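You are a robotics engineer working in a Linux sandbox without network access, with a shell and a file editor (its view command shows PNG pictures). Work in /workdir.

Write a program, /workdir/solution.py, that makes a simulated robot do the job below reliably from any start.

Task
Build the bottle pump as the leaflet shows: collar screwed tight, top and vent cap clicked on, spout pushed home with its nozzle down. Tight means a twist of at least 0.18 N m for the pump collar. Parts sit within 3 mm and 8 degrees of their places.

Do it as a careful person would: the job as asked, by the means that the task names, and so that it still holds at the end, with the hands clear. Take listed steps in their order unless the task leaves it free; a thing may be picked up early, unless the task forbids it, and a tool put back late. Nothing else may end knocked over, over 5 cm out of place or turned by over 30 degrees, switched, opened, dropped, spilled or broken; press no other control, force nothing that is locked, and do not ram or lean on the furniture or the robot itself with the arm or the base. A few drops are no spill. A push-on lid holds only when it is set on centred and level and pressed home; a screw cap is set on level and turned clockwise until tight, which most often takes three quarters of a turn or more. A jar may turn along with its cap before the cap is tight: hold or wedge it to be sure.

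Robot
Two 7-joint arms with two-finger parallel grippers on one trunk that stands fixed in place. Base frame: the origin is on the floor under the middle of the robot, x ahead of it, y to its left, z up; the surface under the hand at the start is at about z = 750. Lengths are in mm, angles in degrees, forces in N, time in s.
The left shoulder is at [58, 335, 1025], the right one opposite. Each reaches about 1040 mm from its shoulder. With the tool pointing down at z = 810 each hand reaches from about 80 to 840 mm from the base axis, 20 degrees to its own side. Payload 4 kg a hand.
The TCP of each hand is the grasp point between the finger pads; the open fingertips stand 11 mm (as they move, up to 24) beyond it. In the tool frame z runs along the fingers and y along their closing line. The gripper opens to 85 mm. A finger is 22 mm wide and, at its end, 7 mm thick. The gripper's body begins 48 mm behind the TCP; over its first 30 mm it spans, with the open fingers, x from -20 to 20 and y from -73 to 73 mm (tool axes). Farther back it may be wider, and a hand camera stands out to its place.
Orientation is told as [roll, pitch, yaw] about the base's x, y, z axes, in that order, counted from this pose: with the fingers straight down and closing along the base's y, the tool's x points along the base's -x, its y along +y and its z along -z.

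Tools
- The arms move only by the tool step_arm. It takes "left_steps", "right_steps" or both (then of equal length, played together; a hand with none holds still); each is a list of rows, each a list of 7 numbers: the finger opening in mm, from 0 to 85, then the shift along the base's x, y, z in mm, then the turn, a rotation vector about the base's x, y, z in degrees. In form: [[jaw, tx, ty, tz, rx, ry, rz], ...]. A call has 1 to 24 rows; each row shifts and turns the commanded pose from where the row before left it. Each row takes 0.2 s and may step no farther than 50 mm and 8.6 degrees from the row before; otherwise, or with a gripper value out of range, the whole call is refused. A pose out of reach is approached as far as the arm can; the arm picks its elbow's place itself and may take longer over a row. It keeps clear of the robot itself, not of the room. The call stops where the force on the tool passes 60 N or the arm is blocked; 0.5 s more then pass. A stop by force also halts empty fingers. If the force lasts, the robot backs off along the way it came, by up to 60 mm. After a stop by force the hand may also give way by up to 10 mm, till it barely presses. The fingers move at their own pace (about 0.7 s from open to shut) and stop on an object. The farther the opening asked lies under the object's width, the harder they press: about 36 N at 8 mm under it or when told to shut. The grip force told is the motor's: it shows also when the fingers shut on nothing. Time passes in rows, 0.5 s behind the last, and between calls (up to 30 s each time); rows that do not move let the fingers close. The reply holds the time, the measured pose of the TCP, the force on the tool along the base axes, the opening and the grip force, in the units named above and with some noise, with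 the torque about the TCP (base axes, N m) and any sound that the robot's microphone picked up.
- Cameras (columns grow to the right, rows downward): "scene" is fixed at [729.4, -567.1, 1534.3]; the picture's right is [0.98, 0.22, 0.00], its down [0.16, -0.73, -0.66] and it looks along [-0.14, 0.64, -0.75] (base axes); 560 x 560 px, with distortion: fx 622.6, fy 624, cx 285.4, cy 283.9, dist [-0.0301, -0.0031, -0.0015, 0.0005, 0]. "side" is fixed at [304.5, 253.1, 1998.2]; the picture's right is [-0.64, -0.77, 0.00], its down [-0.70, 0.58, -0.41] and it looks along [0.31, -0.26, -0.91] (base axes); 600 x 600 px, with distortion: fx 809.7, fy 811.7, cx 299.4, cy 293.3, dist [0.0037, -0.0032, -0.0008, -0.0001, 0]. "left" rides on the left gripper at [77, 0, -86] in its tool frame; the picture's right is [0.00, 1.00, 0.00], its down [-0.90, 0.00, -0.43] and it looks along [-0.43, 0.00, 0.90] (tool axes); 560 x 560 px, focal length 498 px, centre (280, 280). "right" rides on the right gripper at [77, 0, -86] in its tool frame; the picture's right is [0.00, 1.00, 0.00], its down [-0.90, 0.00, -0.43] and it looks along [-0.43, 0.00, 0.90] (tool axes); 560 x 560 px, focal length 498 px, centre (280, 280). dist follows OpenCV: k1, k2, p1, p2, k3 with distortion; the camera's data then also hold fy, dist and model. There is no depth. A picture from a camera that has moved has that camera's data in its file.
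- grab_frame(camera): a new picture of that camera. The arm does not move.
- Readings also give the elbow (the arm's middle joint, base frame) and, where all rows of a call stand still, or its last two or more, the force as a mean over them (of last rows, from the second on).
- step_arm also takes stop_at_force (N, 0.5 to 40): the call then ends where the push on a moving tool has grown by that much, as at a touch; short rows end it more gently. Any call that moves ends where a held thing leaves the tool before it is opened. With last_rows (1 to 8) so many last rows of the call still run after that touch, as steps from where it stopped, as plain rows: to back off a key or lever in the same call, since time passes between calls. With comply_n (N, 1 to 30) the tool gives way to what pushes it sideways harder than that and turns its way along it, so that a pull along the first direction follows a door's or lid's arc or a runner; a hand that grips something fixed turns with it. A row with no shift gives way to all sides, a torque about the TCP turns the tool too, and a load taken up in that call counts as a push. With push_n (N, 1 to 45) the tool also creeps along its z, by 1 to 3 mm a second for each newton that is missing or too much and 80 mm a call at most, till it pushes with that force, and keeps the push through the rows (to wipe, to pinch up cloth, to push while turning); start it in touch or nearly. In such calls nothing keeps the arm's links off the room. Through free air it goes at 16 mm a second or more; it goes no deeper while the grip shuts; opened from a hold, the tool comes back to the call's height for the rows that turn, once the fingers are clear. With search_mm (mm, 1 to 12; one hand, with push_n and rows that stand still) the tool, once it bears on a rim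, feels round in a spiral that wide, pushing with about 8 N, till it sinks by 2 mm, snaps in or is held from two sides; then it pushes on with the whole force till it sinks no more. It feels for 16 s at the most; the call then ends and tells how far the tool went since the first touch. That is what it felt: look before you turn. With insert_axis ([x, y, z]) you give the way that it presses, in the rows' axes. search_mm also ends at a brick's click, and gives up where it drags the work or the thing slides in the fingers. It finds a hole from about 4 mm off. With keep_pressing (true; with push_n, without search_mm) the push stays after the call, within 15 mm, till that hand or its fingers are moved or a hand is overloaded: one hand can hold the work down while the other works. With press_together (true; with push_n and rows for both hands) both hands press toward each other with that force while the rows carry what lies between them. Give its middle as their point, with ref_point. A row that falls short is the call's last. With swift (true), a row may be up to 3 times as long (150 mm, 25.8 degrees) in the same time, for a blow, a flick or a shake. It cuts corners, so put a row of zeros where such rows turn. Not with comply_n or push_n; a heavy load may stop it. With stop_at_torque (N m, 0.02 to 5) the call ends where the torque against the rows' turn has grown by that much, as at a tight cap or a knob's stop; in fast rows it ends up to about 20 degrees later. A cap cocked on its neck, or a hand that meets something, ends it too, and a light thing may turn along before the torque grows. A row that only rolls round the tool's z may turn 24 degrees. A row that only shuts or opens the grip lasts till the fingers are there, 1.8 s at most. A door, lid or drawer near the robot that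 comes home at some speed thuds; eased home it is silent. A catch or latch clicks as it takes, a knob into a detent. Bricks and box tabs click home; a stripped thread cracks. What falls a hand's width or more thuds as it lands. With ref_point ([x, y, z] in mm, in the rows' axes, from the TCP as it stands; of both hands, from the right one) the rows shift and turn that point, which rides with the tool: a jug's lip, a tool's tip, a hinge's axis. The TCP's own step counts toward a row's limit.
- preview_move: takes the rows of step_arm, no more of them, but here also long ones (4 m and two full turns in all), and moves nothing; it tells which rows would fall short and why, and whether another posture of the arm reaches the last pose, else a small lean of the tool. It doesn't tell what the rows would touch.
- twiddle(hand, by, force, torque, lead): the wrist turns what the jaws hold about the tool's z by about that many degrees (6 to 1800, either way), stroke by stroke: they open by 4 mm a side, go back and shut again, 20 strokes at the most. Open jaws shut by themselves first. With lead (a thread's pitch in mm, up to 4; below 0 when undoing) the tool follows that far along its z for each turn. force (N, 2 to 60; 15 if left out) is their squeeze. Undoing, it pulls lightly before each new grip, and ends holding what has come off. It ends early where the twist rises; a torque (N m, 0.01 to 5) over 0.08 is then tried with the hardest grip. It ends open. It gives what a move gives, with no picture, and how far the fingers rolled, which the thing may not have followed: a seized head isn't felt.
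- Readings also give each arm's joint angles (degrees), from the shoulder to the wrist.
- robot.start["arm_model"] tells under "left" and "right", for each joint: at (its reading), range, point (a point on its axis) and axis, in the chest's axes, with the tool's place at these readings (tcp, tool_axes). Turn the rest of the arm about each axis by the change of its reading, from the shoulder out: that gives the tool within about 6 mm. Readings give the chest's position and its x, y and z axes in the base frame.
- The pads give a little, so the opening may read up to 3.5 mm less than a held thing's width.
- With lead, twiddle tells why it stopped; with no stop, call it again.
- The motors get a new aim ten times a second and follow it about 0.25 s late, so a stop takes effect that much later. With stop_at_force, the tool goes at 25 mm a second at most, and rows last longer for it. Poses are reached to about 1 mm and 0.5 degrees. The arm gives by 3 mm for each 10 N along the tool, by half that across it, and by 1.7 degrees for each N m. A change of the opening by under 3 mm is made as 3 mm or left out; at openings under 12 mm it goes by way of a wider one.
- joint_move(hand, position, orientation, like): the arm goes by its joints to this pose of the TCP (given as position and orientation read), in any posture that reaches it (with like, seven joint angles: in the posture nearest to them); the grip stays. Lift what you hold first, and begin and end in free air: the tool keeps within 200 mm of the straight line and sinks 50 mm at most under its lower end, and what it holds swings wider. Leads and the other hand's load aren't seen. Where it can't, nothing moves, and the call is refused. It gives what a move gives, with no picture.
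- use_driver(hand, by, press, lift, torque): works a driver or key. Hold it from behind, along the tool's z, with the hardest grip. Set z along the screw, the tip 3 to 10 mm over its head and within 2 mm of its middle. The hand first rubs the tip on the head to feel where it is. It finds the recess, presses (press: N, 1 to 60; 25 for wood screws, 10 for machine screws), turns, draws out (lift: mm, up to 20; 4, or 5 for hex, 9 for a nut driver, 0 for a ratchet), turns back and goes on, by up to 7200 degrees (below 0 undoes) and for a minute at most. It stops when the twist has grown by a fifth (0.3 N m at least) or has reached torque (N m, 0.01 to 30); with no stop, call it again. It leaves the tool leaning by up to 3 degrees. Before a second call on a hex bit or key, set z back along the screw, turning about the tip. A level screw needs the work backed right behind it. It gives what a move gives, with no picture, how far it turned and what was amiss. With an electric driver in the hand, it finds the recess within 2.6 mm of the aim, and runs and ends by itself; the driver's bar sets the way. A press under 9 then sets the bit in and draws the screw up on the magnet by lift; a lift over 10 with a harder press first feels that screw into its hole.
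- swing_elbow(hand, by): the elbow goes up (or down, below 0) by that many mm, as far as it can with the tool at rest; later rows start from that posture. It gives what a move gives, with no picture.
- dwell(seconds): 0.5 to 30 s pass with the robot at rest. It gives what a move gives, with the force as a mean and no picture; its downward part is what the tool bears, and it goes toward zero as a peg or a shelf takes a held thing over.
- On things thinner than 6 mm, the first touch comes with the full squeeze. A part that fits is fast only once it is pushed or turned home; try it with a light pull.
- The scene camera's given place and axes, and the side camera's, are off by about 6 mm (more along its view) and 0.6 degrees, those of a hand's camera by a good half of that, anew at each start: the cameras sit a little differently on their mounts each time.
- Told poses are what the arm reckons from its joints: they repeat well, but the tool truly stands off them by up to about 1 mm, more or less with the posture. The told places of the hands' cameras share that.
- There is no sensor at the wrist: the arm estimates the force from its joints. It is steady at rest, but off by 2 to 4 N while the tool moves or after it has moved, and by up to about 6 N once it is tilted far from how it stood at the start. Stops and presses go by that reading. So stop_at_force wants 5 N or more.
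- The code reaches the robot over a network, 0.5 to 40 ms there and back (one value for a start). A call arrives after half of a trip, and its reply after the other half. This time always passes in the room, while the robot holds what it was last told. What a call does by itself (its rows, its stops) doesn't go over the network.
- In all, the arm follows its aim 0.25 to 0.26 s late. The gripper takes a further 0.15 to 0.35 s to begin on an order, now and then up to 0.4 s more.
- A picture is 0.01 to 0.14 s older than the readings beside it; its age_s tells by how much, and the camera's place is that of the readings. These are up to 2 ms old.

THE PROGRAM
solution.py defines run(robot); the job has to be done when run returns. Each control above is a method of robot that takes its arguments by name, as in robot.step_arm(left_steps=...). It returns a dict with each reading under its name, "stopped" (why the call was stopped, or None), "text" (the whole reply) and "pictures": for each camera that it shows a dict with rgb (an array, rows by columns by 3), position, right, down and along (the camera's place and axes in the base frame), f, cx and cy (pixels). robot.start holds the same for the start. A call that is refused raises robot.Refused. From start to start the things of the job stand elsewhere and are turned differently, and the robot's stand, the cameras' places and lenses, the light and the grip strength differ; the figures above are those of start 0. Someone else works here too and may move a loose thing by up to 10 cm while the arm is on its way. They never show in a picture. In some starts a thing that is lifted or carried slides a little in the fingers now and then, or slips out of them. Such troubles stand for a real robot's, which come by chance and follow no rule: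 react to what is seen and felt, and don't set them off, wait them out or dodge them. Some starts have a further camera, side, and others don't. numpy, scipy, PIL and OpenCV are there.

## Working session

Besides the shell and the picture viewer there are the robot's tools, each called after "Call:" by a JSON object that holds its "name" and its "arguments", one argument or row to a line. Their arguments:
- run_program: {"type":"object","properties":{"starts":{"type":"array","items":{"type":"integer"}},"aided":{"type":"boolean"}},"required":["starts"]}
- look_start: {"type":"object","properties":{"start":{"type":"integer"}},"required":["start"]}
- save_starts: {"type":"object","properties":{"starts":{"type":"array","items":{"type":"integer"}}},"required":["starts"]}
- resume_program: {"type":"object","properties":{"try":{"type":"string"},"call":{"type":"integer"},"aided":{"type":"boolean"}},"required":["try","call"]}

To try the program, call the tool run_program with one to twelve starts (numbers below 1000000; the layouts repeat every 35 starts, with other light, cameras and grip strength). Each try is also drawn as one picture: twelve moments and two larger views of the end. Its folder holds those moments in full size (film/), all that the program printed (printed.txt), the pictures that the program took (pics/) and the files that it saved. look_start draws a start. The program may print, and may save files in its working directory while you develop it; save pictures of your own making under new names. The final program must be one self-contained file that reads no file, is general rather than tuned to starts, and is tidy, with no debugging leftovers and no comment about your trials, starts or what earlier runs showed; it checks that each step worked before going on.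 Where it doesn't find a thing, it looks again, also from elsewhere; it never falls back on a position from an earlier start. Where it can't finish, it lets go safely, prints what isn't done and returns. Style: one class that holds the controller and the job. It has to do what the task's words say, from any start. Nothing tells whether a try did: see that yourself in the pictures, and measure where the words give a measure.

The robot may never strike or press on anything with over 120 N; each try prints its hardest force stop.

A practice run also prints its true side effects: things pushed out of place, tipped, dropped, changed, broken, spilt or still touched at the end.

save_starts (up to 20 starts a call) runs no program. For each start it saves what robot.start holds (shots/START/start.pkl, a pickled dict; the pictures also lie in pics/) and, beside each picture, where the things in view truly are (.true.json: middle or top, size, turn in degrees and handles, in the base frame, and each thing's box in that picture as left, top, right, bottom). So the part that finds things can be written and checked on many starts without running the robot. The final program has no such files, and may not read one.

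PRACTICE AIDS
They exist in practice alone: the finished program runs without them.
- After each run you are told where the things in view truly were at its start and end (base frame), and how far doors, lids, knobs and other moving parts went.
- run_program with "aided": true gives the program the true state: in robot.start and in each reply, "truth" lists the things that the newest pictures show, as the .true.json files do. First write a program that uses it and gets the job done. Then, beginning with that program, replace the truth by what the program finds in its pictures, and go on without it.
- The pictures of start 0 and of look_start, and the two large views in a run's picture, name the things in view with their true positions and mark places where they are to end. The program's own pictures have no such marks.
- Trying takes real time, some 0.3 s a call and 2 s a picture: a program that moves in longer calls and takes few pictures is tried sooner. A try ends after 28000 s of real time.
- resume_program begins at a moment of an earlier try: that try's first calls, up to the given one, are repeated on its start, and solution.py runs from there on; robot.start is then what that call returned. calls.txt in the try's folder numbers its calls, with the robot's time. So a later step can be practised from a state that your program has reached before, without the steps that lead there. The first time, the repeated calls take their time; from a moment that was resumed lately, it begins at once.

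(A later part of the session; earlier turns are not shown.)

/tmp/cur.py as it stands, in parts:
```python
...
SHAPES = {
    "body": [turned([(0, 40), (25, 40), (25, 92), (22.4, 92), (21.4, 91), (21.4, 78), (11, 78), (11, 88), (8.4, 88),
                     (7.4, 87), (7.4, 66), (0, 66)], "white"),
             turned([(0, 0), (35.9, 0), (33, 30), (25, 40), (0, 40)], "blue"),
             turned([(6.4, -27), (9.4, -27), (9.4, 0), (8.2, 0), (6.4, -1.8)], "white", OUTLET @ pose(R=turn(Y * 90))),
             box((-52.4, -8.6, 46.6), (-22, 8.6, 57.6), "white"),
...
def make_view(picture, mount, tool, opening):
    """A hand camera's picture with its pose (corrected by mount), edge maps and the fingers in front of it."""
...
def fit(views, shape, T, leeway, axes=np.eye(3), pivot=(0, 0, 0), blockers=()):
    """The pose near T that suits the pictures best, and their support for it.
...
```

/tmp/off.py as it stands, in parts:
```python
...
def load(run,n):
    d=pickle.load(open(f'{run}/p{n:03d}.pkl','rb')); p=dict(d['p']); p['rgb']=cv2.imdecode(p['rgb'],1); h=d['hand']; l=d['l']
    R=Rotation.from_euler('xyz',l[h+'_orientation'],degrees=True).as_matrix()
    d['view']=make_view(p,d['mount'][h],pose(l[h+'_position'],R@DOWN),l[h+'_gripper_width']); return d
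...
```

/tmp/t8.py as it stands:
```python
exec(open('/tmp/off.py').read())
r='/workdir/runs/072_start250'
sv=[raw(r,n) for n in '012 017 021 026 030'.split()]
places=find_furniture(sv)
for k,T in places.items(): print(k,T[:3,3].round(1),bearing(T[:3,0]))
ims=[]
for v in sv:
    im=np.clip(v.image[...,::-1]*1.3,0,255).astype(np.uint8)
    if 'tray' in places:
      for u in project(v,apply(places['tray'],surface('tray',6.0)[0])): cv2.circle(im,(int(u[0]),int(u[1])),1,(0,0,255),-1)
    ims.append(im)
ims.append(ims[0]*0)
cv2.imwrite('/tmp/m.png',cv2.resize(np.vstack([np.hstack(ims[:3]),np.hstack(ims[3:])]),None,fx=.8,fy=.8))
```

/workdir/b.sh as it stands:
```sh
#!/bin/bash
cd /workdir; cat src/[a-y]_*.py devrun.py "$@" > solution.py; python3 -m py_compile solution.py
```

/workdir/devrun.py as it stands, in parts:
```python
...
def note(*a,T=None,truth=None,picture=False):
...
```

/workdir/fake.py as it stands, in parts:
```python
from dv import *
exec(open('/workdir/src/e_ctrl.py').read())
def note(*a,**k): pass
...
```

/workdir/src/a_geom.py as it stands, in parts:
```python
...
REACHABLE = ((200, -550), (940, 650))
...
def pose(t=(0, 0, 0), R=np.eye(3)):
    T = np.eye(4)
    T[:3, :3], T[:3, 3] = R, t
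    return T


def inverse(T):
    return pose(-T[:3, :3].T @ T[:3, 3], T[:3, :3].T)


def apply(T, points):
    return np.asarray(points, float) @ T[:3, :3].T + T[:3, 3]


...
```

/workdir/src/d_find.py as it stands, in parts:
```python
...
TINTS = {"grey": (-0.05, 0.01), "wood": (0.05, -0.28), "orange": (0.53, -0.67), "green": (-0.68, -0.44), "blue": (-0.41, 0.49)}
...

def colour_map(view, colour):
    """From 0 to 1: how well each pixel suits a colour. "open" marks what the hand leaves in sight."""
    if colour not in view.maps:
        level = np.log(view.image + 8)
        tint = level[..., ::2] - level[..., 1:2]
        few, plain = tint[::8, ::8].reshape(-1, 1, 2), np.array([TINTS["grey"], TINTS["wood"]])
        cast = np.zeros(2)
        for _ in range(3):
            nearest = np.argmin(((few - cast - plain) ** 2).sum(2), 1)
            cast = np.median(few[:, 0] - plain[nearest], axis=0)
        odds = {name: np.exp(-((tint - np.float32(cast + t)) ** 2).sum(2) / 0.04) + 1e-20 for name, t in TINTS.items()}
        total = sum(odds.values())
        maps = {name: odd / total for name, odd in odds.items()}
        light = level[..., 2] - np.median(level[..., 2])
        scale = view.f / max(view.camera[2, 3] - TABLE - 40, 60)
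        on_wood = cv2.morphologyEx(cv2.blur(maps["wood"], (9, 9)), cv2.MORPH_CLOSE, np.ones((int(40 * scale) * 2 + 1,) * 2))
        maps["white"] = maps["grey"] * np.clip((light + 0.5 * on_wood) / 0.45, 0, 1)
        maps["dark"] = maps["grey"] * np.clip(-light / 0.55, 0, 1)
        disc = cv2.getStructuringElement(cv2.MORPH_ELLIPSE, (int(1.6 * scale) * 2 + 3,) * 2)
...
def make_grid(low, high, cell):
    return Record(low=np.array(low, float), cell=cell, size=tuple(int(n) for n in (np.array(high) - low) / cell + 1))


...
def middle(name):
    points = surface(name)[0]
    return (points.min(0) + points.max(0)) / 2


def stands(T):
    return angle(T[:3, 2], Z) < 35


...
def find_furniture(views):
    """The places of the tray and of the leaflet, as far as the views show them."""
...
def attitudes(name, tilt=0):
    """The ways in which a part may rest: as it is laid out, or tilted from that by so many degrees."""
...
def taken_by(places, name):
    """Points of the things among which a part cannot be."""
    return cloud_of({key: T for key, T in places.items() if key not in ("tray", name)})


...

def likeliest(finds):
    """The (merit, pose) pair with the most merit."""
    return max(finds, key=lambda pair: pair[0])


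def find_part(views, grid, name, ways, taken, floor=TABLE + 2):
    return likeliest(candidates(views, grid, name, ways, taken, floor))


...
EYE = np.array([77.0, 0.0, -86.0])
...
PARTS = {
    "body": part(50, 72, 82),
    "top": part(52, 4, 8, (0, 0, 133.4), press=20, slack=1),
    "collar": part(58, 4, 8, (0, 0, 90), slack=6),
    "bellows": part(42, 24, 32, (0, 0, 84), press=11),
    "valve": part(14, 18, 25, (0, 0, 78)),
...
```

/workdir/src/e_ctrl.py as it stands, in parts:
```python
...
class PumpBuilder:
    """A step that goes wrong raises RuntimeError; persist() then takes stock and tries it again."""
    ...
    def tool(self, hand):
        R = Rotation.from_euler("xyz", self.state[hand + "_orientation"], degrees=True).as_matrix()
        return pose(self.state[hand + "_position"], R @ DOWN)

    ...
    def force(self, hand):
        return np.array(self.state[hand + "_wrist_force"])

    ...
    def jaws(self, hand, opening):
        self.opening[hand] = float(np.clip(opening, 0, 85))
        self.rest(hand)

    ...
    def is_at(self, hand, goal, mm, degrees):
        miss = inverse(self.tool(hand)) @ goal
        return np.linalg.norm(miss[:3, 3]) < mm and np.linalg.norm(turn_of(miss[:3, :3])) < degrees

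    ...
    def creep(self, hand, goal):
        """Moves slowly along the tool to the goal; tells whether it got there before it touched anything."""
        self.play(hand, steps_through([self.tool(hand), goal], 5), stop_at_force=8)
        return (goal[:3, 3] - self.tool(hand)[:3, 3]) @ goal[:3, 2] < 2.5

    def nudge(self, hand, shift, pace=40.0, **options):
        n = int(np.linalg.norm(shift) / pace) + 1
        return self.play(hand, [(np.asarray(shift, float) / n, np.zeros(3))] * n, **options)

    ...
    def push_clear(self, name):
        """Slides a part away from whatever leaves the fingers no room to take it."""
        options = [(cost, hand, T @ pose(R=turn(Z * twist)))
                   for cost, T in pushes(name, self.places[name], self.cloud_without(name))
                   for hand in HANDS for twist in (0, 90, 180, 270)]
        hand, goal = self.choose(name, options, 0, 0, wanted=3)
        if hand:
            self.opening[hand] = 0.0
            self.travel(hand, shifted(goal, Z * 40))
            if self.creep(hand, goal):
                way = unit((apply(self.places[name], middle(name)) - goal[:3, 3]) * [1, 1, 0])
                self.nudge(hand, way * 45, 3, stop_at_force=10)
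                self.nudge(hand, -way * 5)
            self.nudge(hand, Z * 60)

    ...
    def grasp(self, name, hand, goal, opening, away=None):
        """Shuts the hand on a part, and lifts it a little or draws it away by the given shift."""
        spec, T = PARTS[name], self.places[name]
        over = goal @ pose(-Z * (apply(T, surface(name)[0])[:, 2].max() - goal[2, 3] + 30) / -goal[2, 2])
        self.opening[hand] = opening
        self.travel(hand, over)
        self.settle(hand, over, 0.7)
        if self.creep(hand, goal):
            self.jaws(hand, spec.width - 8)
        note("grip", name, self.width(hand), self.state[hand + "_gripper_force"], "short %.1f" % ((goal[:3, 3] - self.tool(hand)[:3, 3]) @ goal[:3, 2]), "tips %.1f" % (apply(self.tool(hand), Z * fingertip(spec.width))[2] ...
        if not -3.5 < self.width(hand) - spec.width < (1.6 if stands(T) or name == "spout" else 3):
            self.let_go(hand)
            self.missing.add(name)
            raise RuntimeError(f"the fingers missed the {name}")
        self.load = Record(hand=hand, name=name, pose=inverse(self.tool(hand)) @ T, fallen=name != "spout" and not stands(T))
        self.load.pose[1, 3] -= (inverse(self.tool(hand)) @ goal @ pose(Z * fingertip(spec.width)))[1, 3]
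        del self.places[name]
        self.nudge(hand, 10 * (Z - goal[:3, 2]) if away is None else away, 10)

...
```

View /tmp/m.png

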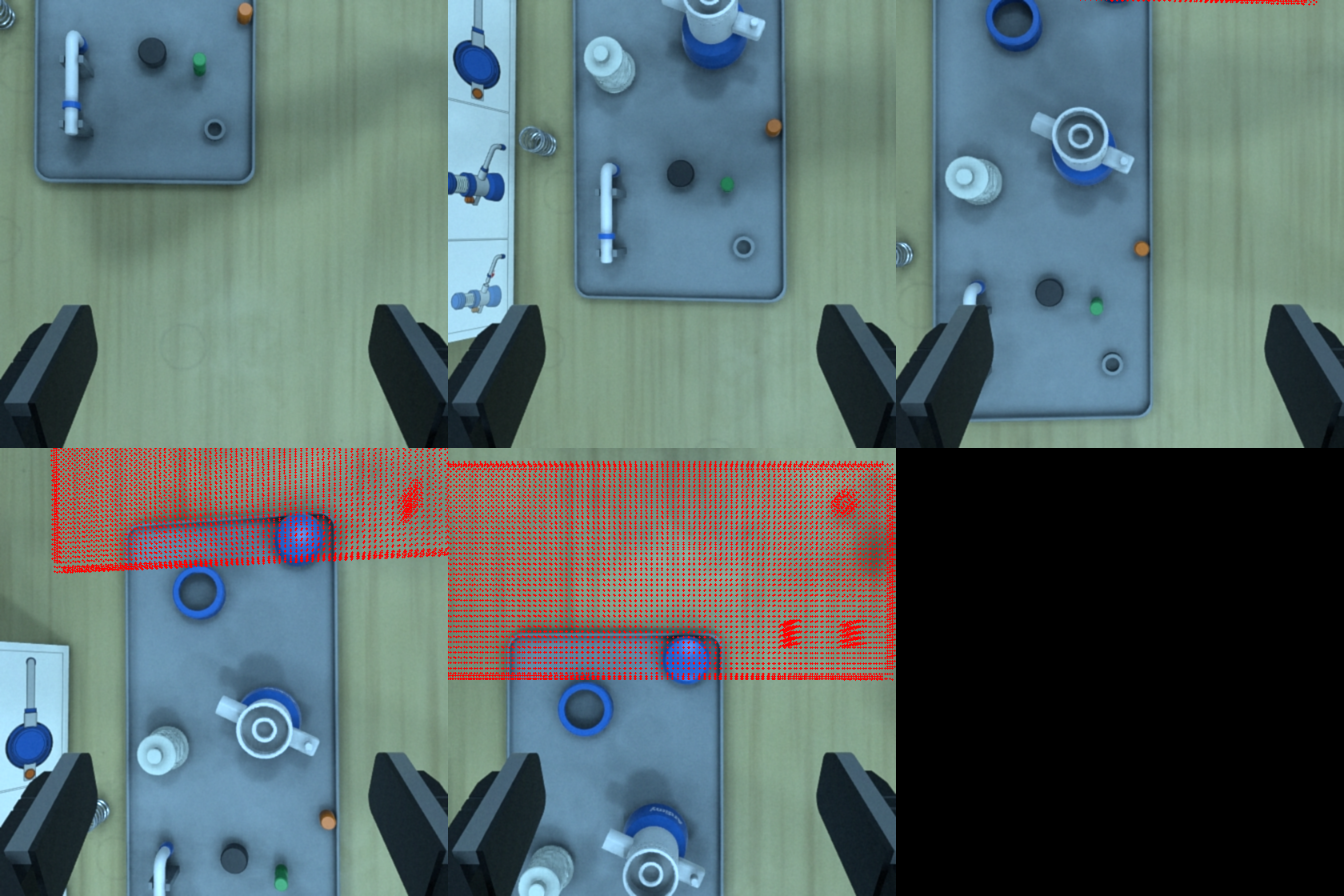

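```bash
cd /workdir && nproc && sed -n 1,40p src/c_vision.py && cat > /tmp/t9.py <<'E'
exec(open('/tmp/off.py').read())
import os
plain=np.array([TINTS['grey'],TINTS['wood']])
def tints(f):
    im=cv2.GaussianBlur(cv2.imread(f)[...,::-1].astype(np.float32),(0,0),1.0); level=np.log(im+8)
    return (level[...,::2]-level[...,1:2])
def iterate(few,cast):
    for _ in range(3):
        nearest=np.argmin(((few-cast-plain)**2).sum(2),1); cast=np.median(few[:,0]-plain[nearest],axis=0)
    return cast, np.exp(-((few-cast-plain)**2).sum(2).min(1)/0.01).mean()
rows=[]
for r in sorted(glob.glob('runs/06[89]_*')+glob.glob('runs/07[12]_*')):
    for hand in ('left','right'):
        fs=sorted(glob.glob(r+f'/pics/*_{hand}.png'))
        if not fs: continue
        cs=[];fing=[]
        for f in fs[::max(1,len(fs)//25)]:
            t=tints(f); few=t[::8,::8].reshape(-1,1,2)
            c0,_=iterate(few,np.zeros(2)); cs.append(c0)
        cs=np.array(cs); med=np.median(cs,0); bad=(np.linalg.norm(cs-med,axis=1)>0.12).sum()
        print(r[5:],hand,med.round(2),'odd',bad,'of',len(cs),'spread',np.abs(cs-med).max(0).round(2))
E
python3 /tmp/t9.py
```

```text
2
# -------------------------------------------------------------------- vision

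def make_view(picture, mount, tool, opening):
    """A hand camera's picture with its pose (corrected by mount), edge maps and the fingers in front of it."""
    told = pose(picture["position"], np.array([picture["right"], picture["down"], picture["along"]]).T)
    image = cv2.GaussianBlur(picture["rgb"].astype(np.float32), (0, 0), 0.7)
    image *= 100 / max(np.median(image), 10)
    return Record(image=image, camera=told @ mount, f=picture["f"], centre=np.array([picture["cx"], picture["cy"]]) - 0.5,
                  tool=tool, blockers=[(finger_shape(round(opening, 1)), tool)], maps={})


def project(view, points):
    q = (points - view.camera[:3, 3]) @ view.camera[:3, :3]
    return view.centre + view.f * q[..., :2] / np.maximum(q[..., 2:], 1)


def in_frame(view, uv, margin=3):
    return np.all((uv > margin) & (uv < np.array(view.image.shape[1::-1]) - 1 - margin), axis=-1)


def sample(image, uv):
    flat = uv.reshape(-1, 2).astype(np.float32)
    n = len(flat)
    flat = np.vstack([flat, np.zeros((-n % 1024 + 1024, 2), np.float32)]).reshape(-1, 1024, 2)
    out = cv2.remap(image, flat, None, cv2.INTER_LINEAR, borderMode=cv2.BORDER_REPLICATE)
    return out.reshape(-1, *image.shape[2:])[:n].reshape(*uv.shape[:-1], *image.shape[2:])


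def hidden(points, eye, blockers):
    """Which points have one of the (shape, pose) blockers between them and the eye."""
    steps = np.r_[np.arange(0.6, 6, 0.6), np.arange(6, 100, 1.5)]
    rays = points[:, None] + unit(eye - points)[:, None] * steps[:, None]
    result = np.zeros(len(points), bool)
    for shape, T in blockers:
        local = apply(inverse(T), rays)
        for solid in shape:
            result |= contains(solid, local).any(1)
    return result


068_start218 left [0.   0.05] odd 0 of 28 spread [0.01 0.01]
068_start218 right [0.01 0.03] odd 0 of 9 spread [0.01 0.01]
068_start219 left [-0.01  0.02] odd 0 of 27 spread [0.01 0.01]
068_start219 right [ 0.04 -0.02] odd 0 of 18 spread [0.01 0.01]
068_start220 left [-0.01  0.05] odd 0 of 29 spread [0.01 0.01]
068_start220 right [-0.09  0.08] odd 0 of 13 spread [0.01 0.01]
068_start221 left [-0.01  0.04] odd 0 of 26 spread [0.01 0.01]
068_start221 right [-0.    0.02] odd 0 of 15 spread [0.01 0.01]
068_start222 left [-0.03  0.07] odd 0 of 26 spread [0.01 0.01]
068_start222 right [-0.01  0.06] odd 0 of 11 spread [0.01 0.01]
068_start223 left [-0.01  0.02] odd 0 of 30 spread [0.01 0.01]
068_start223 right [-0.05  0.03] odd 0 of 15 spread [0.01 0.01]
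068_start224 left [ 0.04 -0.01] odd 0 of 27 spread [0.01 0.01]
068_start224 right [0.01 0.01] odd 0 of 10 spread [0.01 0.02]
068_start225 left [-0.   -0.01] odd 0 of 30 spread [0.01 0.01]
068_start225 right [ 0.03 -0.03] odd 0 of 5 spread [0.   0.02]
068_start226 left [ 0.03 -0.01] odd 0 of 44 spread [0.01 0.01]
068_start226 right [-0.01  0.01] odd 0 of 25 spread [0.01 0.02]
068_start227 left [-0.08  0.03] odd 0 of 29 spread [0.01 0.01]
068_start227 right [ 0.09 -0.05] odd 0 of 5 spread [0.01 0.01]
068_start228 left [-0.01  0.02] odd 0 of 28 spread [0.01 0.01]
068_start228 right [-0.   -0.01] odd 0 of 9 spread [0.01 0.01]
068_start229 left [-0.02  0.03] odd 0 of 28 spread [0.01 0.01]
068_start229 right [0.01 0.  ] odd 0 of 9 spread [0.01 0.01]
069_start25 left [-0.01  0.02] odd 0 of 32 spread [0.   0.01]
069_start25 right [0.   0.02] odd 0 of 47 spread [0.   0.01]
069_start26 left [ 0.01 -0.03] odd 0 of 33 spread [0.01 0.01]
069_start26 right [ 0.04 -0.02] odd 0 of 17 spread [0.01 0.01]
069_start27 left [0.01 0.03] odd 0 of 31 spread [0.01 0.02]
069_start27 right [0.   0.04] odd 0 of 13 spread [0.01 0.01]
069_start28 left [ 0.07 -0.04] odd 0 of 28 spread [0.01 0.01]
069_start28 right [-0.04 -0.  ] odd 0 of 19 spread [0.01 0.01]
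069_start29 left [-0.04  0.1 ] odd 0 of 28 spread [0.01 0.01]
069_start29 right [0.03 0.06] odd 0 of 9 spread [0.01 0.02]
069_start30 left [-0.04  0.04] odd 0 of 32 spread [0.01 0.01]
069_start30 right [-0.02  0.03] odd 0 of 9 spread [0.01 0.01]
069_start31 left [ 0.08 -0.04] odd 0 of 35 spread [0.01 0.01]
069_start31 right [ 0.03 -0.03] odd 0 of 13 spread [0.01 0.01]
069_start32 left [-0.07  0.08] odd 0 of 32 spread [0.01 0.01]
069_start32 right [-0.05  0.07] odd 0 of 15 spread [0.01 0.01]
069_start33 left [-0.02  0.02] odd 0 of 31 spread [0.01 0.02]
069_start33 right [-0.    0.01] odd 0 of 9 spread [0.01 0.01]
069_start34 left [ 0.02 -0.01] odd 0 of 28 spread [0.01 0.01]
069_start34 right [-0.01  0.03] odd 0 of 21 spread [0.01 0.01]
071_start100 left [0.02 0.02] odd 0 of 27 spread [0.   0.01]
071_start100 right [0.02 0.01] odd 0 of 11 spread [0.01 0.01]
071_start101 left [-0.02  0.03] odd 0 of 30 spread [0.01 0.01]
071_start101 right [-0.07  0.06] odd 0 of 15 spread [0.02 0.01]
071_start102 left [-0.04  0.06] odd 0 of 31 spread [0.01 0.01]
071_start102 right [-0.07  0.08] odd 0 of 9 spread [0.01 0.01]
071_start103 left [-0.03  0.03] odd 0 of 27 spread [0.01 0.01]
071_start103 right [ 0.03 -0.  ] odd 0 of 7 spread [0.01 0.01]
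071_start104 left [-0.02  0.02] odd 0 of 34 spread [0.01 0.02]
071_start104 right [-0.02  0.02] odd 0 of 19 spread [0.01 0.01]
071_start95 left [-0.    0.05] odd 0 of 30 spread [0.01 0.01]
071_start95 right [0.   0.03] odd 0 of 13 spread [0.01 0.01]
071_start96 left [0.   0.03] odd 0 of 30 spread [0.01 0.01]
071_start96 right [-0.03  0.05] odd 0 of 5 spread [0.   0.01]
071_start97 left [0.02 0.  ] odd 0 of 29 spread [0.01 0.01]
071_start97 right [-0.02  0.03] odd 0 of 13 spread [0.01 0.01]
071_start98 left [-0.01  0.03] odd 0 of 29 spread [0.01 0.01]
071_start98 right [-0.03  0.06] odd 0 of 19 spread [0.01 0.01]
071_start99 left [-0.02 -0.01] odd 0 of 27 spread [0.01 0.01]
071_start99 right [0.   0.01] odd 0 of 9 spread [0.01 0.01]
072_start245 left [-0.    0.04] odd 0 of 31 spread [0.01 0.01]
072_start245 right [0.01 0.03] odd 0 of 15 spread [0.01 0.01]
072_start246 left [-0.02  0.03] odd 0 of 36 spread [0.01 0.01]
072_start246 right [-0.03  0.04] odd 0 of 9 spread [0.01 0.01]
072_start247 left [ 0.03 -0.02] odd 0 of 29 spread [0.01 0.01]
072_start247 right [-0.03  0.02] odd 0 of 13 spread [0.01 0.01]
072_start248 left [0.04 0.03] odd 0 of 27 spread [0.01 0.01]
072_start248 right [-0.02  0.08] odd 0 of 9 spread [0.01 0.01]
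072_start249 left [0.02 0.02] odd 0 of 28 spread [0.01 0.01]
072_start249 right [0.01 0.02] odd 0 of 9 spread [0.01 0.01]
072_start250 left [-0.24  0.15] odd 3 of 37 spread [0.1  0.28]
072_start250 right [0.02 0.01] odd 0 of 5 spread [0.   0.01]
072_start251 left [ 0.05 -0.04] odd 0 of 26 spread [0.01 0.01]
072_start251 right [ 0.05 -0.  ] odd 0 of 13 spread [0.01 0.01]
072_start252 left [ 0.05 -0.04] odd 0 of 32 spread [0.01 0.01]
072_start252 right [ 0.03 -0.02] odd 0 of 9 spread [0.01 0.01]
072_start253 left [-0.    0.04] odd 0 of 27 spread [0.01 0.01]
072_start253 right [0.01 0.04] odd 0 of 9 spread [0.01 0.01]
072_start254 left [-0.01  0.07] odd 0 of 33 spread [0.01 0.01]
072_start254 right [-0.03  0.07] odd 0 of 17 spread [0.01 0.01]
072_start255 left [0.02 0.01] odd 0 of 26 spread [0.01 0.01]
072_start255 right [0.01 0.01] odd 0 of 13 spread [0.01 0.01]
072_start256 left [ 0.01 -0.03] odd 0 of 34 spread [0.01 0.01]
072_start256 right [ 0.04 -0.04] odd 0 of 13 spread [0.01 0.01]
```

```bash
cd /workdir && cat > /tmp/t10.py <<'E'
exec(open('/tmp/off.py').read())
plain=np.array([TINTS['grey'],TINTS['wood']])
def tints(f,c):
    im=cv2.imread(f)[...,::-1].astype(np.float32)*np.exp([c[0],0,c[1]]).astype(np.float32)
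    im=cv2.GaussianBlur(np.clip(im,0,255),(0,0),0.7)[::8,::8]; im=im*100/max(np.median(im),10); level=np.log(im+8)
    return (level[...,::2]-level[...,1:2]).reshape(-1,1,2)
def est(few,starts,w):
    out=[]
    for cast in starts:
        for _ in range(3):
            cast=np.median(few[:,0]-plain[((few-cast-plain)**2).sum(2).argmin(1)],axis=0)
        out.append((np.exp(-((few-cast-plain)**2).sum(2).min(1)/0.01).mean()-w*abs(cast.sum()),cast))
    return likeliest(out)[1]
S1=np.zeros((1,2)); S3=np.outer((0,-1,1),(0.2,-0.15)); S4=np.array([(0,0),(0,.2),(0,-.2)]); S5=np.array([(0,0),(-.2,.2),(.2,-.2)])
methods={'old':(S1,0),'3':(S3,0),'3p':(S3,.2),'b':(S4,0),'bp':(S4,.2),'5':(S5,0),'5p':(S5,.2),'5pp':(S5,.5)}
adds=[(0,0),(-.25,.17),(.25,-.17),(-.35,.3),(.3,-.3),(.12,.1),(-.12,-.1),(-.2,0),(0,.22),(.2,0),(0,-.22)]
bad={m:np.zeros(len(adds),int) for m in methods}; n=0
for r in ['runs/072_start245','runs/072_start247','runs/072_start251','runs/071_start97','runs/069_start25','runs/069_start29']:
  for hand in ('left','right'):
    fs=sorted(glob.glob(r+f'/pics/*_{hand}.png'))[1:]; fs=fs[::max(1,len(fs)//14)]
    true=np.median([est(tints(f,(0,0)),S1,0) for f in fs],0)
    for f in fs:
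        n+=1
        for k,c in enumerate(adds):
            few=tints(f,np.array(c)-true)
            for m,a in methods.items(): bad[m][k]+=np.linalg.norm(est(few,*a)-c)>0.1
print(n)
for m in methods: print(m,bad[m])
fs=sorted(glob.glob('runs/072_start250/pics/*_left.png'))
for m,a in methods.items(): print(m,sum(np.linalg.norm(est(tints(f,(0,0)),*a)-(-.24,.15))>0.1 for f in fs),len(fs))
E
time python3 /tmp/t10.py
```

```text
170
old [  0 126  43 127  43   0   0   0 126   0  42]
3 [ 0  0  0 69  0  0  0  0  0  0  0]
3p [ 0  0  0 69  0  1  1  0  1  1  1]
b [  0   0   0 124  14   0   0   0   0   0   0]
bp [  0   0   0 124  14   1   1   0   1   0   1]
5 [0 0 0 0 0 0 0 0 0 0 0]
5p [0 0 0 0 0 1 1 1 1 1 1]
5pp [0 0 0 0 0 6 3 3 7 6 3]
old 19 74
3 0 74
3p 0 74
b 0 74
bp 0 74
5 0 74
5p 0 74
5pp 0 74
real	2m4.677s
user	1m59.169s
sys	0m5.594s
```

```bash
cd /workdir && python3 - <<'E'
p='src/d_find.py'; s=open(p).read()
old=s[s.index('        few, plain = tint[::8, ::8]'):s.index('        odds = {name')]
s=s.replace(old,'        cast = colour_cast(tint[::8, ::8].reshape(-1, 1, 2))\n')
lk='''def likeliest(finds):
    """The (merit, pose) pair with the most merit."""
    return max(finds, key=lambda pair: pair[0])


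'''
s=s.replace('''def colour_map(view, colour):
''','''def colour_cast(tints):
    """The camera's own tint, be it neutral, cold or warm: the one that leaves most of a picture plain grey or wood."""
    plain = np.array([TINTS["grey"], TINTS["wood"]])

    def misfits(cast):
        return ((tints - cast - plain) ** 2).sum(2)

    casts = [(0, 0), (-0.2, 0.2), (0.2, -0.2)]
    for _ in range(3):
        casts = [np.median(tints[:, 0] - plain[misfits(cast).argmin(1)], axis=0) for cast in casts]
    return max(casts, key=lambda cast: np.exp(-misfits(cast).min(1) / 0.01).mean())


def colour_map(view, colour):
''')
open(p,'w').write(s)
E
sed -n 84,176p src/d_find.py; python3 /tmp/t8.py
cat > /tmp/t11.py <<'E'
exec(open('/tmp/off.py').read())
import os
def rawc(run,n,c,gain=1):
    j=json.load(open(f'{run}/pics/{n}_left.json')); j['rgb']=np.clip(cv2.imread(f'{run}/pics/{n}_left.png')[...,::-1]*np.exp([c[0],0,c[1]])*gain,0,255).astype(np.uint8)
    C=pose(j['position'],np.array([j['right'],j['down'],j['along']]).T)
    M=pose(EYE,np.array([[0,1,0],[-.903,0,-.43],[-.43,0,.903]]).T)
    return make_view(j,pose(),C@inverse(M),85)
for r in sys.argv[1:]:
  ns=sorted(f[:3] for f in os.listdir(r+'/pics') if f.endswith('left.png'))[1:6]
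  ref={}
  for c in ([(0,0),(.24,-.15)] if '250' in r else [(0,0),(-.28,.2),(.28,-.2)]):
    sv=[rawc(r,n,c) for n in ns]; places=find_furniture(sv); out=[]
    out.append('tray sup %.2f'%fit(sv,SHAPES['tray'][1:5],places['tray'],[3,3,0,0,0,1])[1])
    for name in PARTS:
        m,T=find_part(sv,make_grid(*REACHABLE,2.5),name,attitudes(name),taken_by(places,name)); places[name]=T; out.append('%s %.2f'%(name,m))
    if not ref: ref=places; print({k:apply(T,middle(k) if k in PARTS else np.zeros(3))[:2].round().tolist() for k,T in places.items()})
    print(r,c,', '.join(out),[k for k in ref if k not in places or np.linalg.norm((places[k]-ref[k])[:2,3])>5],flush=True)
E
(python3 /tmp/t11.py runs/072_start250 runs/072_start245 runs/072_start248 > /tmp/a.txt & python3 /tmp/t11.py runs/072_start252 runs/071_start97 runs/071_start104 > /tmp/b.txt; wait); cat /tmp/a.txt /tmp/b.txt
```

```text
    uppermost[cells_of(grid, points[order])] = order
    for colour in np.unique(colours):
        patch = (uppermost >= 0) & (colours[uppermost] == colour)
        if patch.sum() > 3:
            distance = cv2.distanceTransform(np.uint8(~patch), cv2.DIST_L2, 3)
            halo = (distance > 1.5) & (distance < 4.5)
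            yield colour, points[uppermost[patch], 2].mean(), np.float32(patch / patch.sum() - halo / halo.sum())


def colour_matches(views, grid, cloud, attitudes, taken, peaks, floor=TABLE + 2):
    """(score, pose) pairs, best first, for coloured points resting on the floor in one of the attitudes.

    Nothing is looked for where there are taken points.
    """
    blocked = np.zeros(grid.size[::-1], np.uint8)
    blocked[cells_of(grid, taken)] = 1
    free = cv2.dilate(blocked, np.ones((3, 3))) == 0
    layer = lru_cache(None)(lambda colour, height: colour_layer(views, grid, colour, height))
    found = []
    for R in attitudes:
        points = cloud[0] @ R.T
        foot = np.r_[points[:, :2].mean(0), points[:, 2].min() - floor]
        score = free * np.mean([cv2.filter2D(layer(colour, 5 * round(height / 5)), -1, kernel, borderType=cv2.BORDER_CONSTANT)
                                for colour, height, kernel in colour_kernels(points - foot, cloud[1], grid.cell)], axis=0)
        for _ in range(peaks):
            _, peak, _, at = cv2.minMaxLoc(score)
            found.append((peak, pose(np.r_[grid.low + grid.cell * np.array(at), 0] - foot, R)))
            cv2.circle(score, at, int(12 / grid.cell), -1, -1)
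    return sorted(found, key=lambda pair: -pair[0])


def cloud_of(places, gap=2.0):
    """Surface points of the things at their places."""
    return np.vstack([np.zeros((0, 3))] + [apply(T, surface(name, gap)[0]) for name, T in places.items()])


def middle(name):
    points = surface(name)[0]
    return (points.min(0) + points.max(0)) / 2


def stands(T):
    return angle(T[:3, 2], Z) < 35


def flipped(name, T):
    """The part in the same place with its ends swapped."""
    return T @ pose(2 * middle(name)[2] * Z, turn(X * 180))


def best(fits):
    """The (pose, support) pair with the most support."""
    return max(fits, key=lambda pair: pair[1])


def fit_part(views, name, T, leeway, axes, pivot, blockers=()):
    """As fit, about a pivot in the base frame; the spring's wire may begin anywhere round its axis."""
    guesses = [T @ pose(R=turn(Z * spin)) for spin in range(0, 360, 60 if name == "spring" else 360)]
    return best(fit(views, SHAPES[name], guess, leeway, axes, apply(inverse(guess), pivot), blockers) for guess in guesses)


def refine(views, name, T, extras=()):
    """The pose near T of a loose part, and its support; extras are solids fitted to the part."""
    lying, axes = abs(T[2, 2]) < 0.9, T[:3, :3]
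    if name == "spring":
        leeway, axes = (4, 4, 1.5, 1, 1, 60), np.eye(3)
        if lying:
            leeway, axes = (4, 4, 1.5, 60, 1, 8), turn(Z * bearing(T[:3, 2]))
    elif name == "spout":
        leeway = (4, 4, 4, 20, 4, 6)
    else:
        tilt = 8 if lying else 3
        leeway = (4, 4, 4, tilt, tilt, 2 * tilt * (name == "body"))
    return fit(views, SHAPES[name] + list(extras), T, leeway, axes, middle(name))


def settled(views, name, T, tray):
    """The part's pose near T: flat on the table or in the tray, unless the views show it leaning on the tray's edge."""
    T, support = refine(views, name, T)
    if name == "spout" or not stands(T):
        return T
    beyond = 0 if tray is None else (np.abs(apply(inverse(tray), T[:3, 3])[:2]) - SHAPES["tray"][0].high[:2]).max()
    lift, centre = middle(name)[2] * Z, apply(T, middle(name)[2] * Z)
    sight = unit(centre - views[-1].camera[:3, 3])
    centre += sight * (TABLE + TRAY_FLOOR * (beyond < 0) + lift[2] - centre[2]) / sight[2]
    flat = pose(centre - lift, swing(T[:3, 2], Z) @ T[:3, :3])
    flat, flat_support = fit_part(views, name, flat, [2, 2, 0, 0, 0, 6], np.eye(3), centre)
    note("flat", name, support, flat_support, "beyond %.0f" % beyond, T=flat)
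    return T if abs(beyond) < PARTS[name].width / 2 + 12 and support > flat_support + 0.04 else flat


def find_furniture(views):
    """The places of the tray and of the leaflet, as far as the views show them."""
tray [683.2 115.2 750.2] -89.96507535132936
leaflet [881.8 147.8 750.2] -90.93981523993409
{'tray': [683.0, 115.0], 'leaflet': [882.0, 148.0], 'body': [638.0, 82.0], 'top': [605.0, -114.0], 'collar': [715.0, -61.0], 'bellows': [753.0, 114.0], 'valve': [626.0, 248.0], 'vent cap': [576.0, 187.0], 'spout': [754.0, 276.0], 'spring cap': [677.0, 234.0], 'spring': [842.0, 194.0]}
runs/072_start250 (0, 0) tray sup 0.65, body 0.29, top 0.66, collar 0.43, bellows 0.34, valve 0.37, vent cap 0.54, spout 0.24, spring cap 0.48, spring 0.15 []
runs/072_start250 (0.24, -0.15) tray sup 0.65, body 0.28, top 0.67, collar 0.45, bellows 0.34, valve 0.38, vent cap 0.53, spout 0.25, spring cap 0.49, spring 0.15 []
{'tray': [688.0, 9.0], 'leaflet': [876.0, -19.0], 'body': [630.0, -95.0], 'top': [628.0, -191.0], 'collar': [747.0, -195.0], 'bellows': [670.0, 109.0], 'valve': [667.0, 176.0], 'vent cap': [660.0, 3.0], 'spout': [693.0, -23.0], 'spring cap': [826.0, 108.0], 'spring': [713.0, 16.0]}
runs/072_start245 (0, 0) tray sup 0.51, body 0.26, top 0.44, collar 0.37, bellows 0.26, valve 0.30, vent cap 0.41, spout 0.41, spring cap 0.25, spring 0.23 []
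runs/072_start245 (-0.28, 0.2) tray sup 0.52, body 0.26, top 0.48, collar 0.35, bellows 0.26, valve 0.30, vent cap 0.41, spout 0.41, spring cap 0.25, spring 0.23 []
runs/072_start245 (0.28, -0.2) tray sup 0.52, body 0.26, top 0.41, collar 0.39, bellows 0.26, valve 0.31, vent cap 0.37, spout 0.42, spring cap 0.26, spring 0.23 []
{'tray': [586.0, 59.0], 'leaflet': [775.0, 24.0], 'body': [550.0, 53.0], 'top': [505.0, -106.0], 'collar': [632.0, -124.0], 'bellows': [656.0, -40.0], 'valve': [453.0, 200.0], 'vent cap': [457.0, -26.0], 'spout': [688.0, 168.0], 'spring cap': [730.0, 89.0], 'spring': [643.0, 42.0]}
runs/072_start248 (0, 0) tray sup 0.68, body 0.30, top 0.61, collar 0.44, bellows 0.38, valve 0.40, vent cap 0.37, spout 0.49, spring cap 0.47, spring 0.23 []
runs/072_start248 (-0.28, 0.2) tray sup 0.69, body 0.30, top 0.65, collar 0.44, bellows 0.39, valve 0.39, vent cap 0.41, spout 0.49, spring cap 0.46, spring 0.23 []
runs/072_start248 (0.28, -0.2) tray sup 0.68, body 0.30, top 0.56, collar 0.44, bellows 0.38, valve 0.41, vent cap 0.35, spout 0.49, spring cap 0.47, spring 0.23 []
{'tray': [578.0, 71.0], 'leaflet': [770.0, 179.0], 'body': [548.0, 75.0], 'top': [510.0, -24.0], 'collar': [603.0, -73.0], 'bellows': [653.0, 5.0], 'valve': [563.0, 150.0], 'vent cap': [502.0, 367.0], 'spout': [632.0, 194.0], 'spring cap': [682.0, 67.0], 'spring': [592.0, 228.0]}
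runs/072_start252 (0, 0) tray sup 0.59, body 0.28, top 0.57, collar 0.42, bellows 0.38, valve 0.41, vent cap 0.41, spout 0.43, spring cap 0.47, spring 0.30 []
runs/072_start252 (-0.28, 0.2) tray sup 0.59, body 0.28, top 0.60, collar 0.41, bellows 0.38, valve 0.41, vent cap 0.45, spout 0.42, spring cap 0.46, spring 0.30 []
runs/072_start252 (0.28, -0.2) tray sup 0.59, body 0.28, top 0.55, collar 0.44, bellows 0.37, valve 0.42, vent cap 0.38, spout 0.44, spring cap 0.47, spring 0.30 []
{'tray': [584.0, 74.0], 'leaflet': [790.0, 56.0], 'body': [537.0, 36.0], 'top': [540.0, -79.0], 'collar': [643.0, -132.0], 'bellows': [743.0, -2.0], 'valve': [542.0, 292.0], 'vent cap': [650.0, 319.0], 'spout': [675.0, 28.0], 'spring cap': [743.0, 263.0], 'spring': [748.0, 167.0]}
runs/071_start97 (0, 0) tray sup 0.78, body 0.35, top 0.66, collar 0.58, bellows 0.46, valve 0.49, vent cap 0.57, spout 0.51, spring cap 0.55, spring 0.25 []
runs/071_start97 (-0.28, 0.2) tray sup 0.79, body 0.35, top 0.71, collar 0.54, bellows 0.47, valve 0.48, vent cap 0.59, spout 0.51, spring cap 0.54, spring 0.25 []
runs/071_start97 (0.28, -0.2) tray sup 0.77, body 0.35, top 0.64, collar 0.60, bellows 0.46, valve 0.50, vent cap 0.52, spout 0.51, spring cap 0.55, spring 0.24 []
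{'tray': [691.0, 8.0], 'leaflet': [877.0, -28.0], 'body': [651.0, -46.0], 'top': [663.0, -194.0], 'collar': [750.0, -197.0], 'bellows': [781.0, 32.0], 'valve': [663.0, 118.0], 'vent cap': [599.0, 54.0], 'spout': [850.0, 160.0], 'spring cap': [684.0, 233.0], 'spring': [741.0, -120.0]}
runs/071_start104 (0, 0) tray sup 0.65, body 0.33, top 0.64, collar 0.48, bellows 0.29, valve 0.39, vent cap 0.43, spout 0.38, spring cap 0.43, spring 0.26 []
runs/071_start104 (-0.28, 0.2) tray sup 0.65, body 0.33, top 0.69, collar 0.44, bellows 0.29, valve 0.38, vent cap 0.49, spout 0.38, spring cap 0.42, spring 0.26 []
runs/071_start104 (0.28, -0.2) tray sup 0.64, body 0.33, top 0.61, collar 0.51, bellows 0.29, valve 0.40, vent cap 0.38, spout 0.38, spring cap 0.43, spring 0.26 []
```

```bash
cd /workdir && python3 - <<'E'
p='src/e_ctrl.py'; s=open(p).read()
s=s.replace('''        """Shuts the hand on a part, and lifts it a little or draws it away by the given shift."""
''','''        """Shuts the hand on a part, and lifts it a little or draws it away by the given shift.

        If the fingers meet a rim beside a standing part when they are nearly down, they grip just above it.
        """
''')
s=s.replace('''        if self.creep(hand, goal):
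            self.jaws(hand, spec.width - 8)
        note("grip"''','''        down = self.creep(hand, goal)
        if not down and name != "spout" and stands(T) and self.is_at(hand, goal, 8, 4):
            note("rim", name, self.tool(hand)[:3, 3].round(1), self.force(hand))
            down = not self.nudge(hand, Z * 5)
        if down:
            self.jaws(hand, spec.width - 8)
        note("grip"''')
open(p,'w').write(s)
E
cat devrun.py | head -70; cat src/z_run.py
cat > /tmp/hack.py <<'E'

_ff = find_furniture
def find_furniture(views):
    p = _ff(views); p.pop("tray", None); return p
_sb = PumpBuilder.put_on
def _po(self, name):
    if name == "valve": raise SystemExit
    return _sb(self, name)
PumpBuilder.put_on = _po
E
./b.sh /tmp/hack.py
```

```text
import pickle,time,sys
np.set_printoptions(suppress=True,linewidth=200)
_S=None; _LOG=[]; DROPS={}
def TN(name): return name if name in('vent cap','spring cap') else 'pump '+name
def note(*a,T=None,truth=None,picture=False):
    s=_S; out=[f'{x:.2f}' if isinstance(x,(float,np.floating)) else str(x) for x in a]
    if T is not None and TN(a[1]) in s.tr:
        t=s.tr[TN(a[1])]; out.append('err %s tilt %.0f/%d'%((apply(T,middle(a[1]))-t['centre']).round(1),angle(T[:3,2],Z),t['tilt']))
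    elif T is not None: out.append('at %s tilt %.0f'%(apply(T,middle(a[1])).round(),angle(T[:3,2],Z)))
    if truth and TN(truth) in s.tr: out.append(str((s.tr[TN(truth)]['foot_top_z'],s.tr[TN(truth)]['yaw'])))
    line=f"[{s.ncall} p{s.npic} {s.state['time_s']:.0f}s] "+' '.join(out)
    open('log.txt','a').write(line+'\n')
    if a[0] in('TROUBLE','HEARD'): print(line[:150])
class Dev(PumpBuilder):
    def __init__(s,robot):
        super().__init__(robot); s.tr={k['name']:k for k in robot.start.get('truth') or []}; s.ncall=0; s.npic=0; s.held=set(); s.drops=None
    def call(s,control,**a):
        r=super().call(control,**a); s.ncall+=1
        if s.load: s.held.add(TN(s.load.name))
        for k in s.state.get('truth') or []:
            o=s.tr.get(k['name']); s.tr[k['name']]=k
            if o and not(s.load and TN(s.load.name)==k['name']) and k['name'] not in map(TN,s.fitted):
                d=np.array(k['centre'])-o['centre']
                if np.linalg.norm(d)>4 and k['name'] not in s.held: note('   MOVED',k['name'],d.round(),'to',np.round(k['centre']),'tilt',k['tilt'],'yaw',o['yaw'],k['yaw'])
                s.held.discard(k['name'])
        if r: note('   stop',r[:110])
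        if s.state.get('heard'): note('   heard',s.state['heard'])
        return r
    def can_play(s,h,steps):
        ok=super().can_play(h,steps); s.ncall+=bool(steps)
        if not ok: note('   no route',h)
        return ok
    def survey(s):
        super().survey()
        if 'leaflet' in s.places and 'pump leaflet' in s.tr: note('leaflet',(apply(s.places['leaflet'],[0,96.5,0])[:2]-s.tr['pump leaflet']['centre'][:2]).round())
        else: note('leaflet','leaflet' in s.places,s.tr.get('pump leaflet',{}).get('centre'))
    def look(s,hand):
        v=super().look(hand); s.npic+=1
        p=dict(s.state['pictures'][hand]); p['rgb']=cv2.imencode('.png',p['rgb'])[1]
        pickle.dump(dict(p=p,hand=hand,l={k:x for k,x in s.state.items() if k!='pictures'},tr=s.tr,mount=s.mount,places=s.places,fitted=s.fitted,load=s.load and vars(s.load)),open(f'p{s.npic:03d}.pkl','wb'))
        return v
def run(robot):
    global _S
    _S=Dev(robot); t=time.time(); _S.build(); print('calls',_S.ncall,'pics',_S.npic,'real %.0f cpu %.0f'%(time.time()-t,time.process_time()))
def run(robot):
    PumpBuilder(robot).build()
```

```bash
cd /workdir && sed -i 's/raise SystemExit/raise KeyboardInterrupt/' /tmp/hack.py && cat > /tmp/hack.py <<'E'

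_ff = find_furniture
def find_furniture(views):
    p = _ff(views); p.pop("tray", None); return p
class _Stop(Exception): pass
_sb = PumpBuilder.put_on
def _po(self, name):
    if name == "spring": raise _Stop
    return _sb(self, name)
PumpBuilder.put_on = _po
_run = run
def run(robot):
    try: _run(robot)
    except _Stop: print("test ends")
E
./b.sh /tmp/hack.py
```

```text
(no output)
```

Call:
{"name": "run_program", "arguments": {
  "starts": [250],
  "aided": true
}}

```text
start 250: the program ran to its end; ended at 458 s after 317 calls; force stops 0; side effects: none; picture: runs/073_start250/film.png
truly, at the start (base frame, mm): pump body middle [642.0, 77.0, 801.0], turned -24.0 degrees; pump valve middle [630.0, 243.0, 771.0], turned 80.0 degrees; pump spring middle [847.0, 188.0, 770.0], turned 74.0 degrees; spring cap middle [681.0, 229.0, 763.0], turned -60.0 degrees; pump bellows middle [757.0, 109.0, 784.0], turned 171.0 degrees; pump spout middle [758.0, 270.0, 781.0], turned -90.0 degrees; vent cap middle [581.0, 182.0, 764.0], turned -137.0 degrees; pump collar middle [719.0, -66.0, 764.0], turned 155.0 degrees; pump top middle [609.0, -119.0, 767.0], turned -32.0 degrees; pump kit tray middle [688.0, 110.0, 773.0], turned -90.0 degrees
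truly, at the end (base frame, mm): pump body middle [429.0, -2.0, 796.0], turned 85.0 degrees; pump valve middle [429.0, 0.0, 844.0], turned 57.0 degrees; pump spring middle [847.0, 188.0, 770.0], turned 74.0 degrees; spring cap middle [681.0, 229.0, 763.0], turned -60.0 degrees; pump bellows middle [757.0, 109.0, 784.0], turned 171.0 degrees; pump spout middle [758.0, 270.0, 781.0], turned -90.0 degrees; vent cap middle [426.0, -44.0, 817.0], turned -34.0 degrees; pump collar middle [719.0, -66.0, 764.0], turned 155.0 degrees; pump top middle [609.0, -119.0, 767.0], turned -32.0 degrees; pump kit tray middle [688.0, 110.0, 773.0], turned -90.0 degrees
[60 p10 90s] TROUBLE the body does not stand as it was set down
Trying again because the body does not stand as it was set down.
test ends
```

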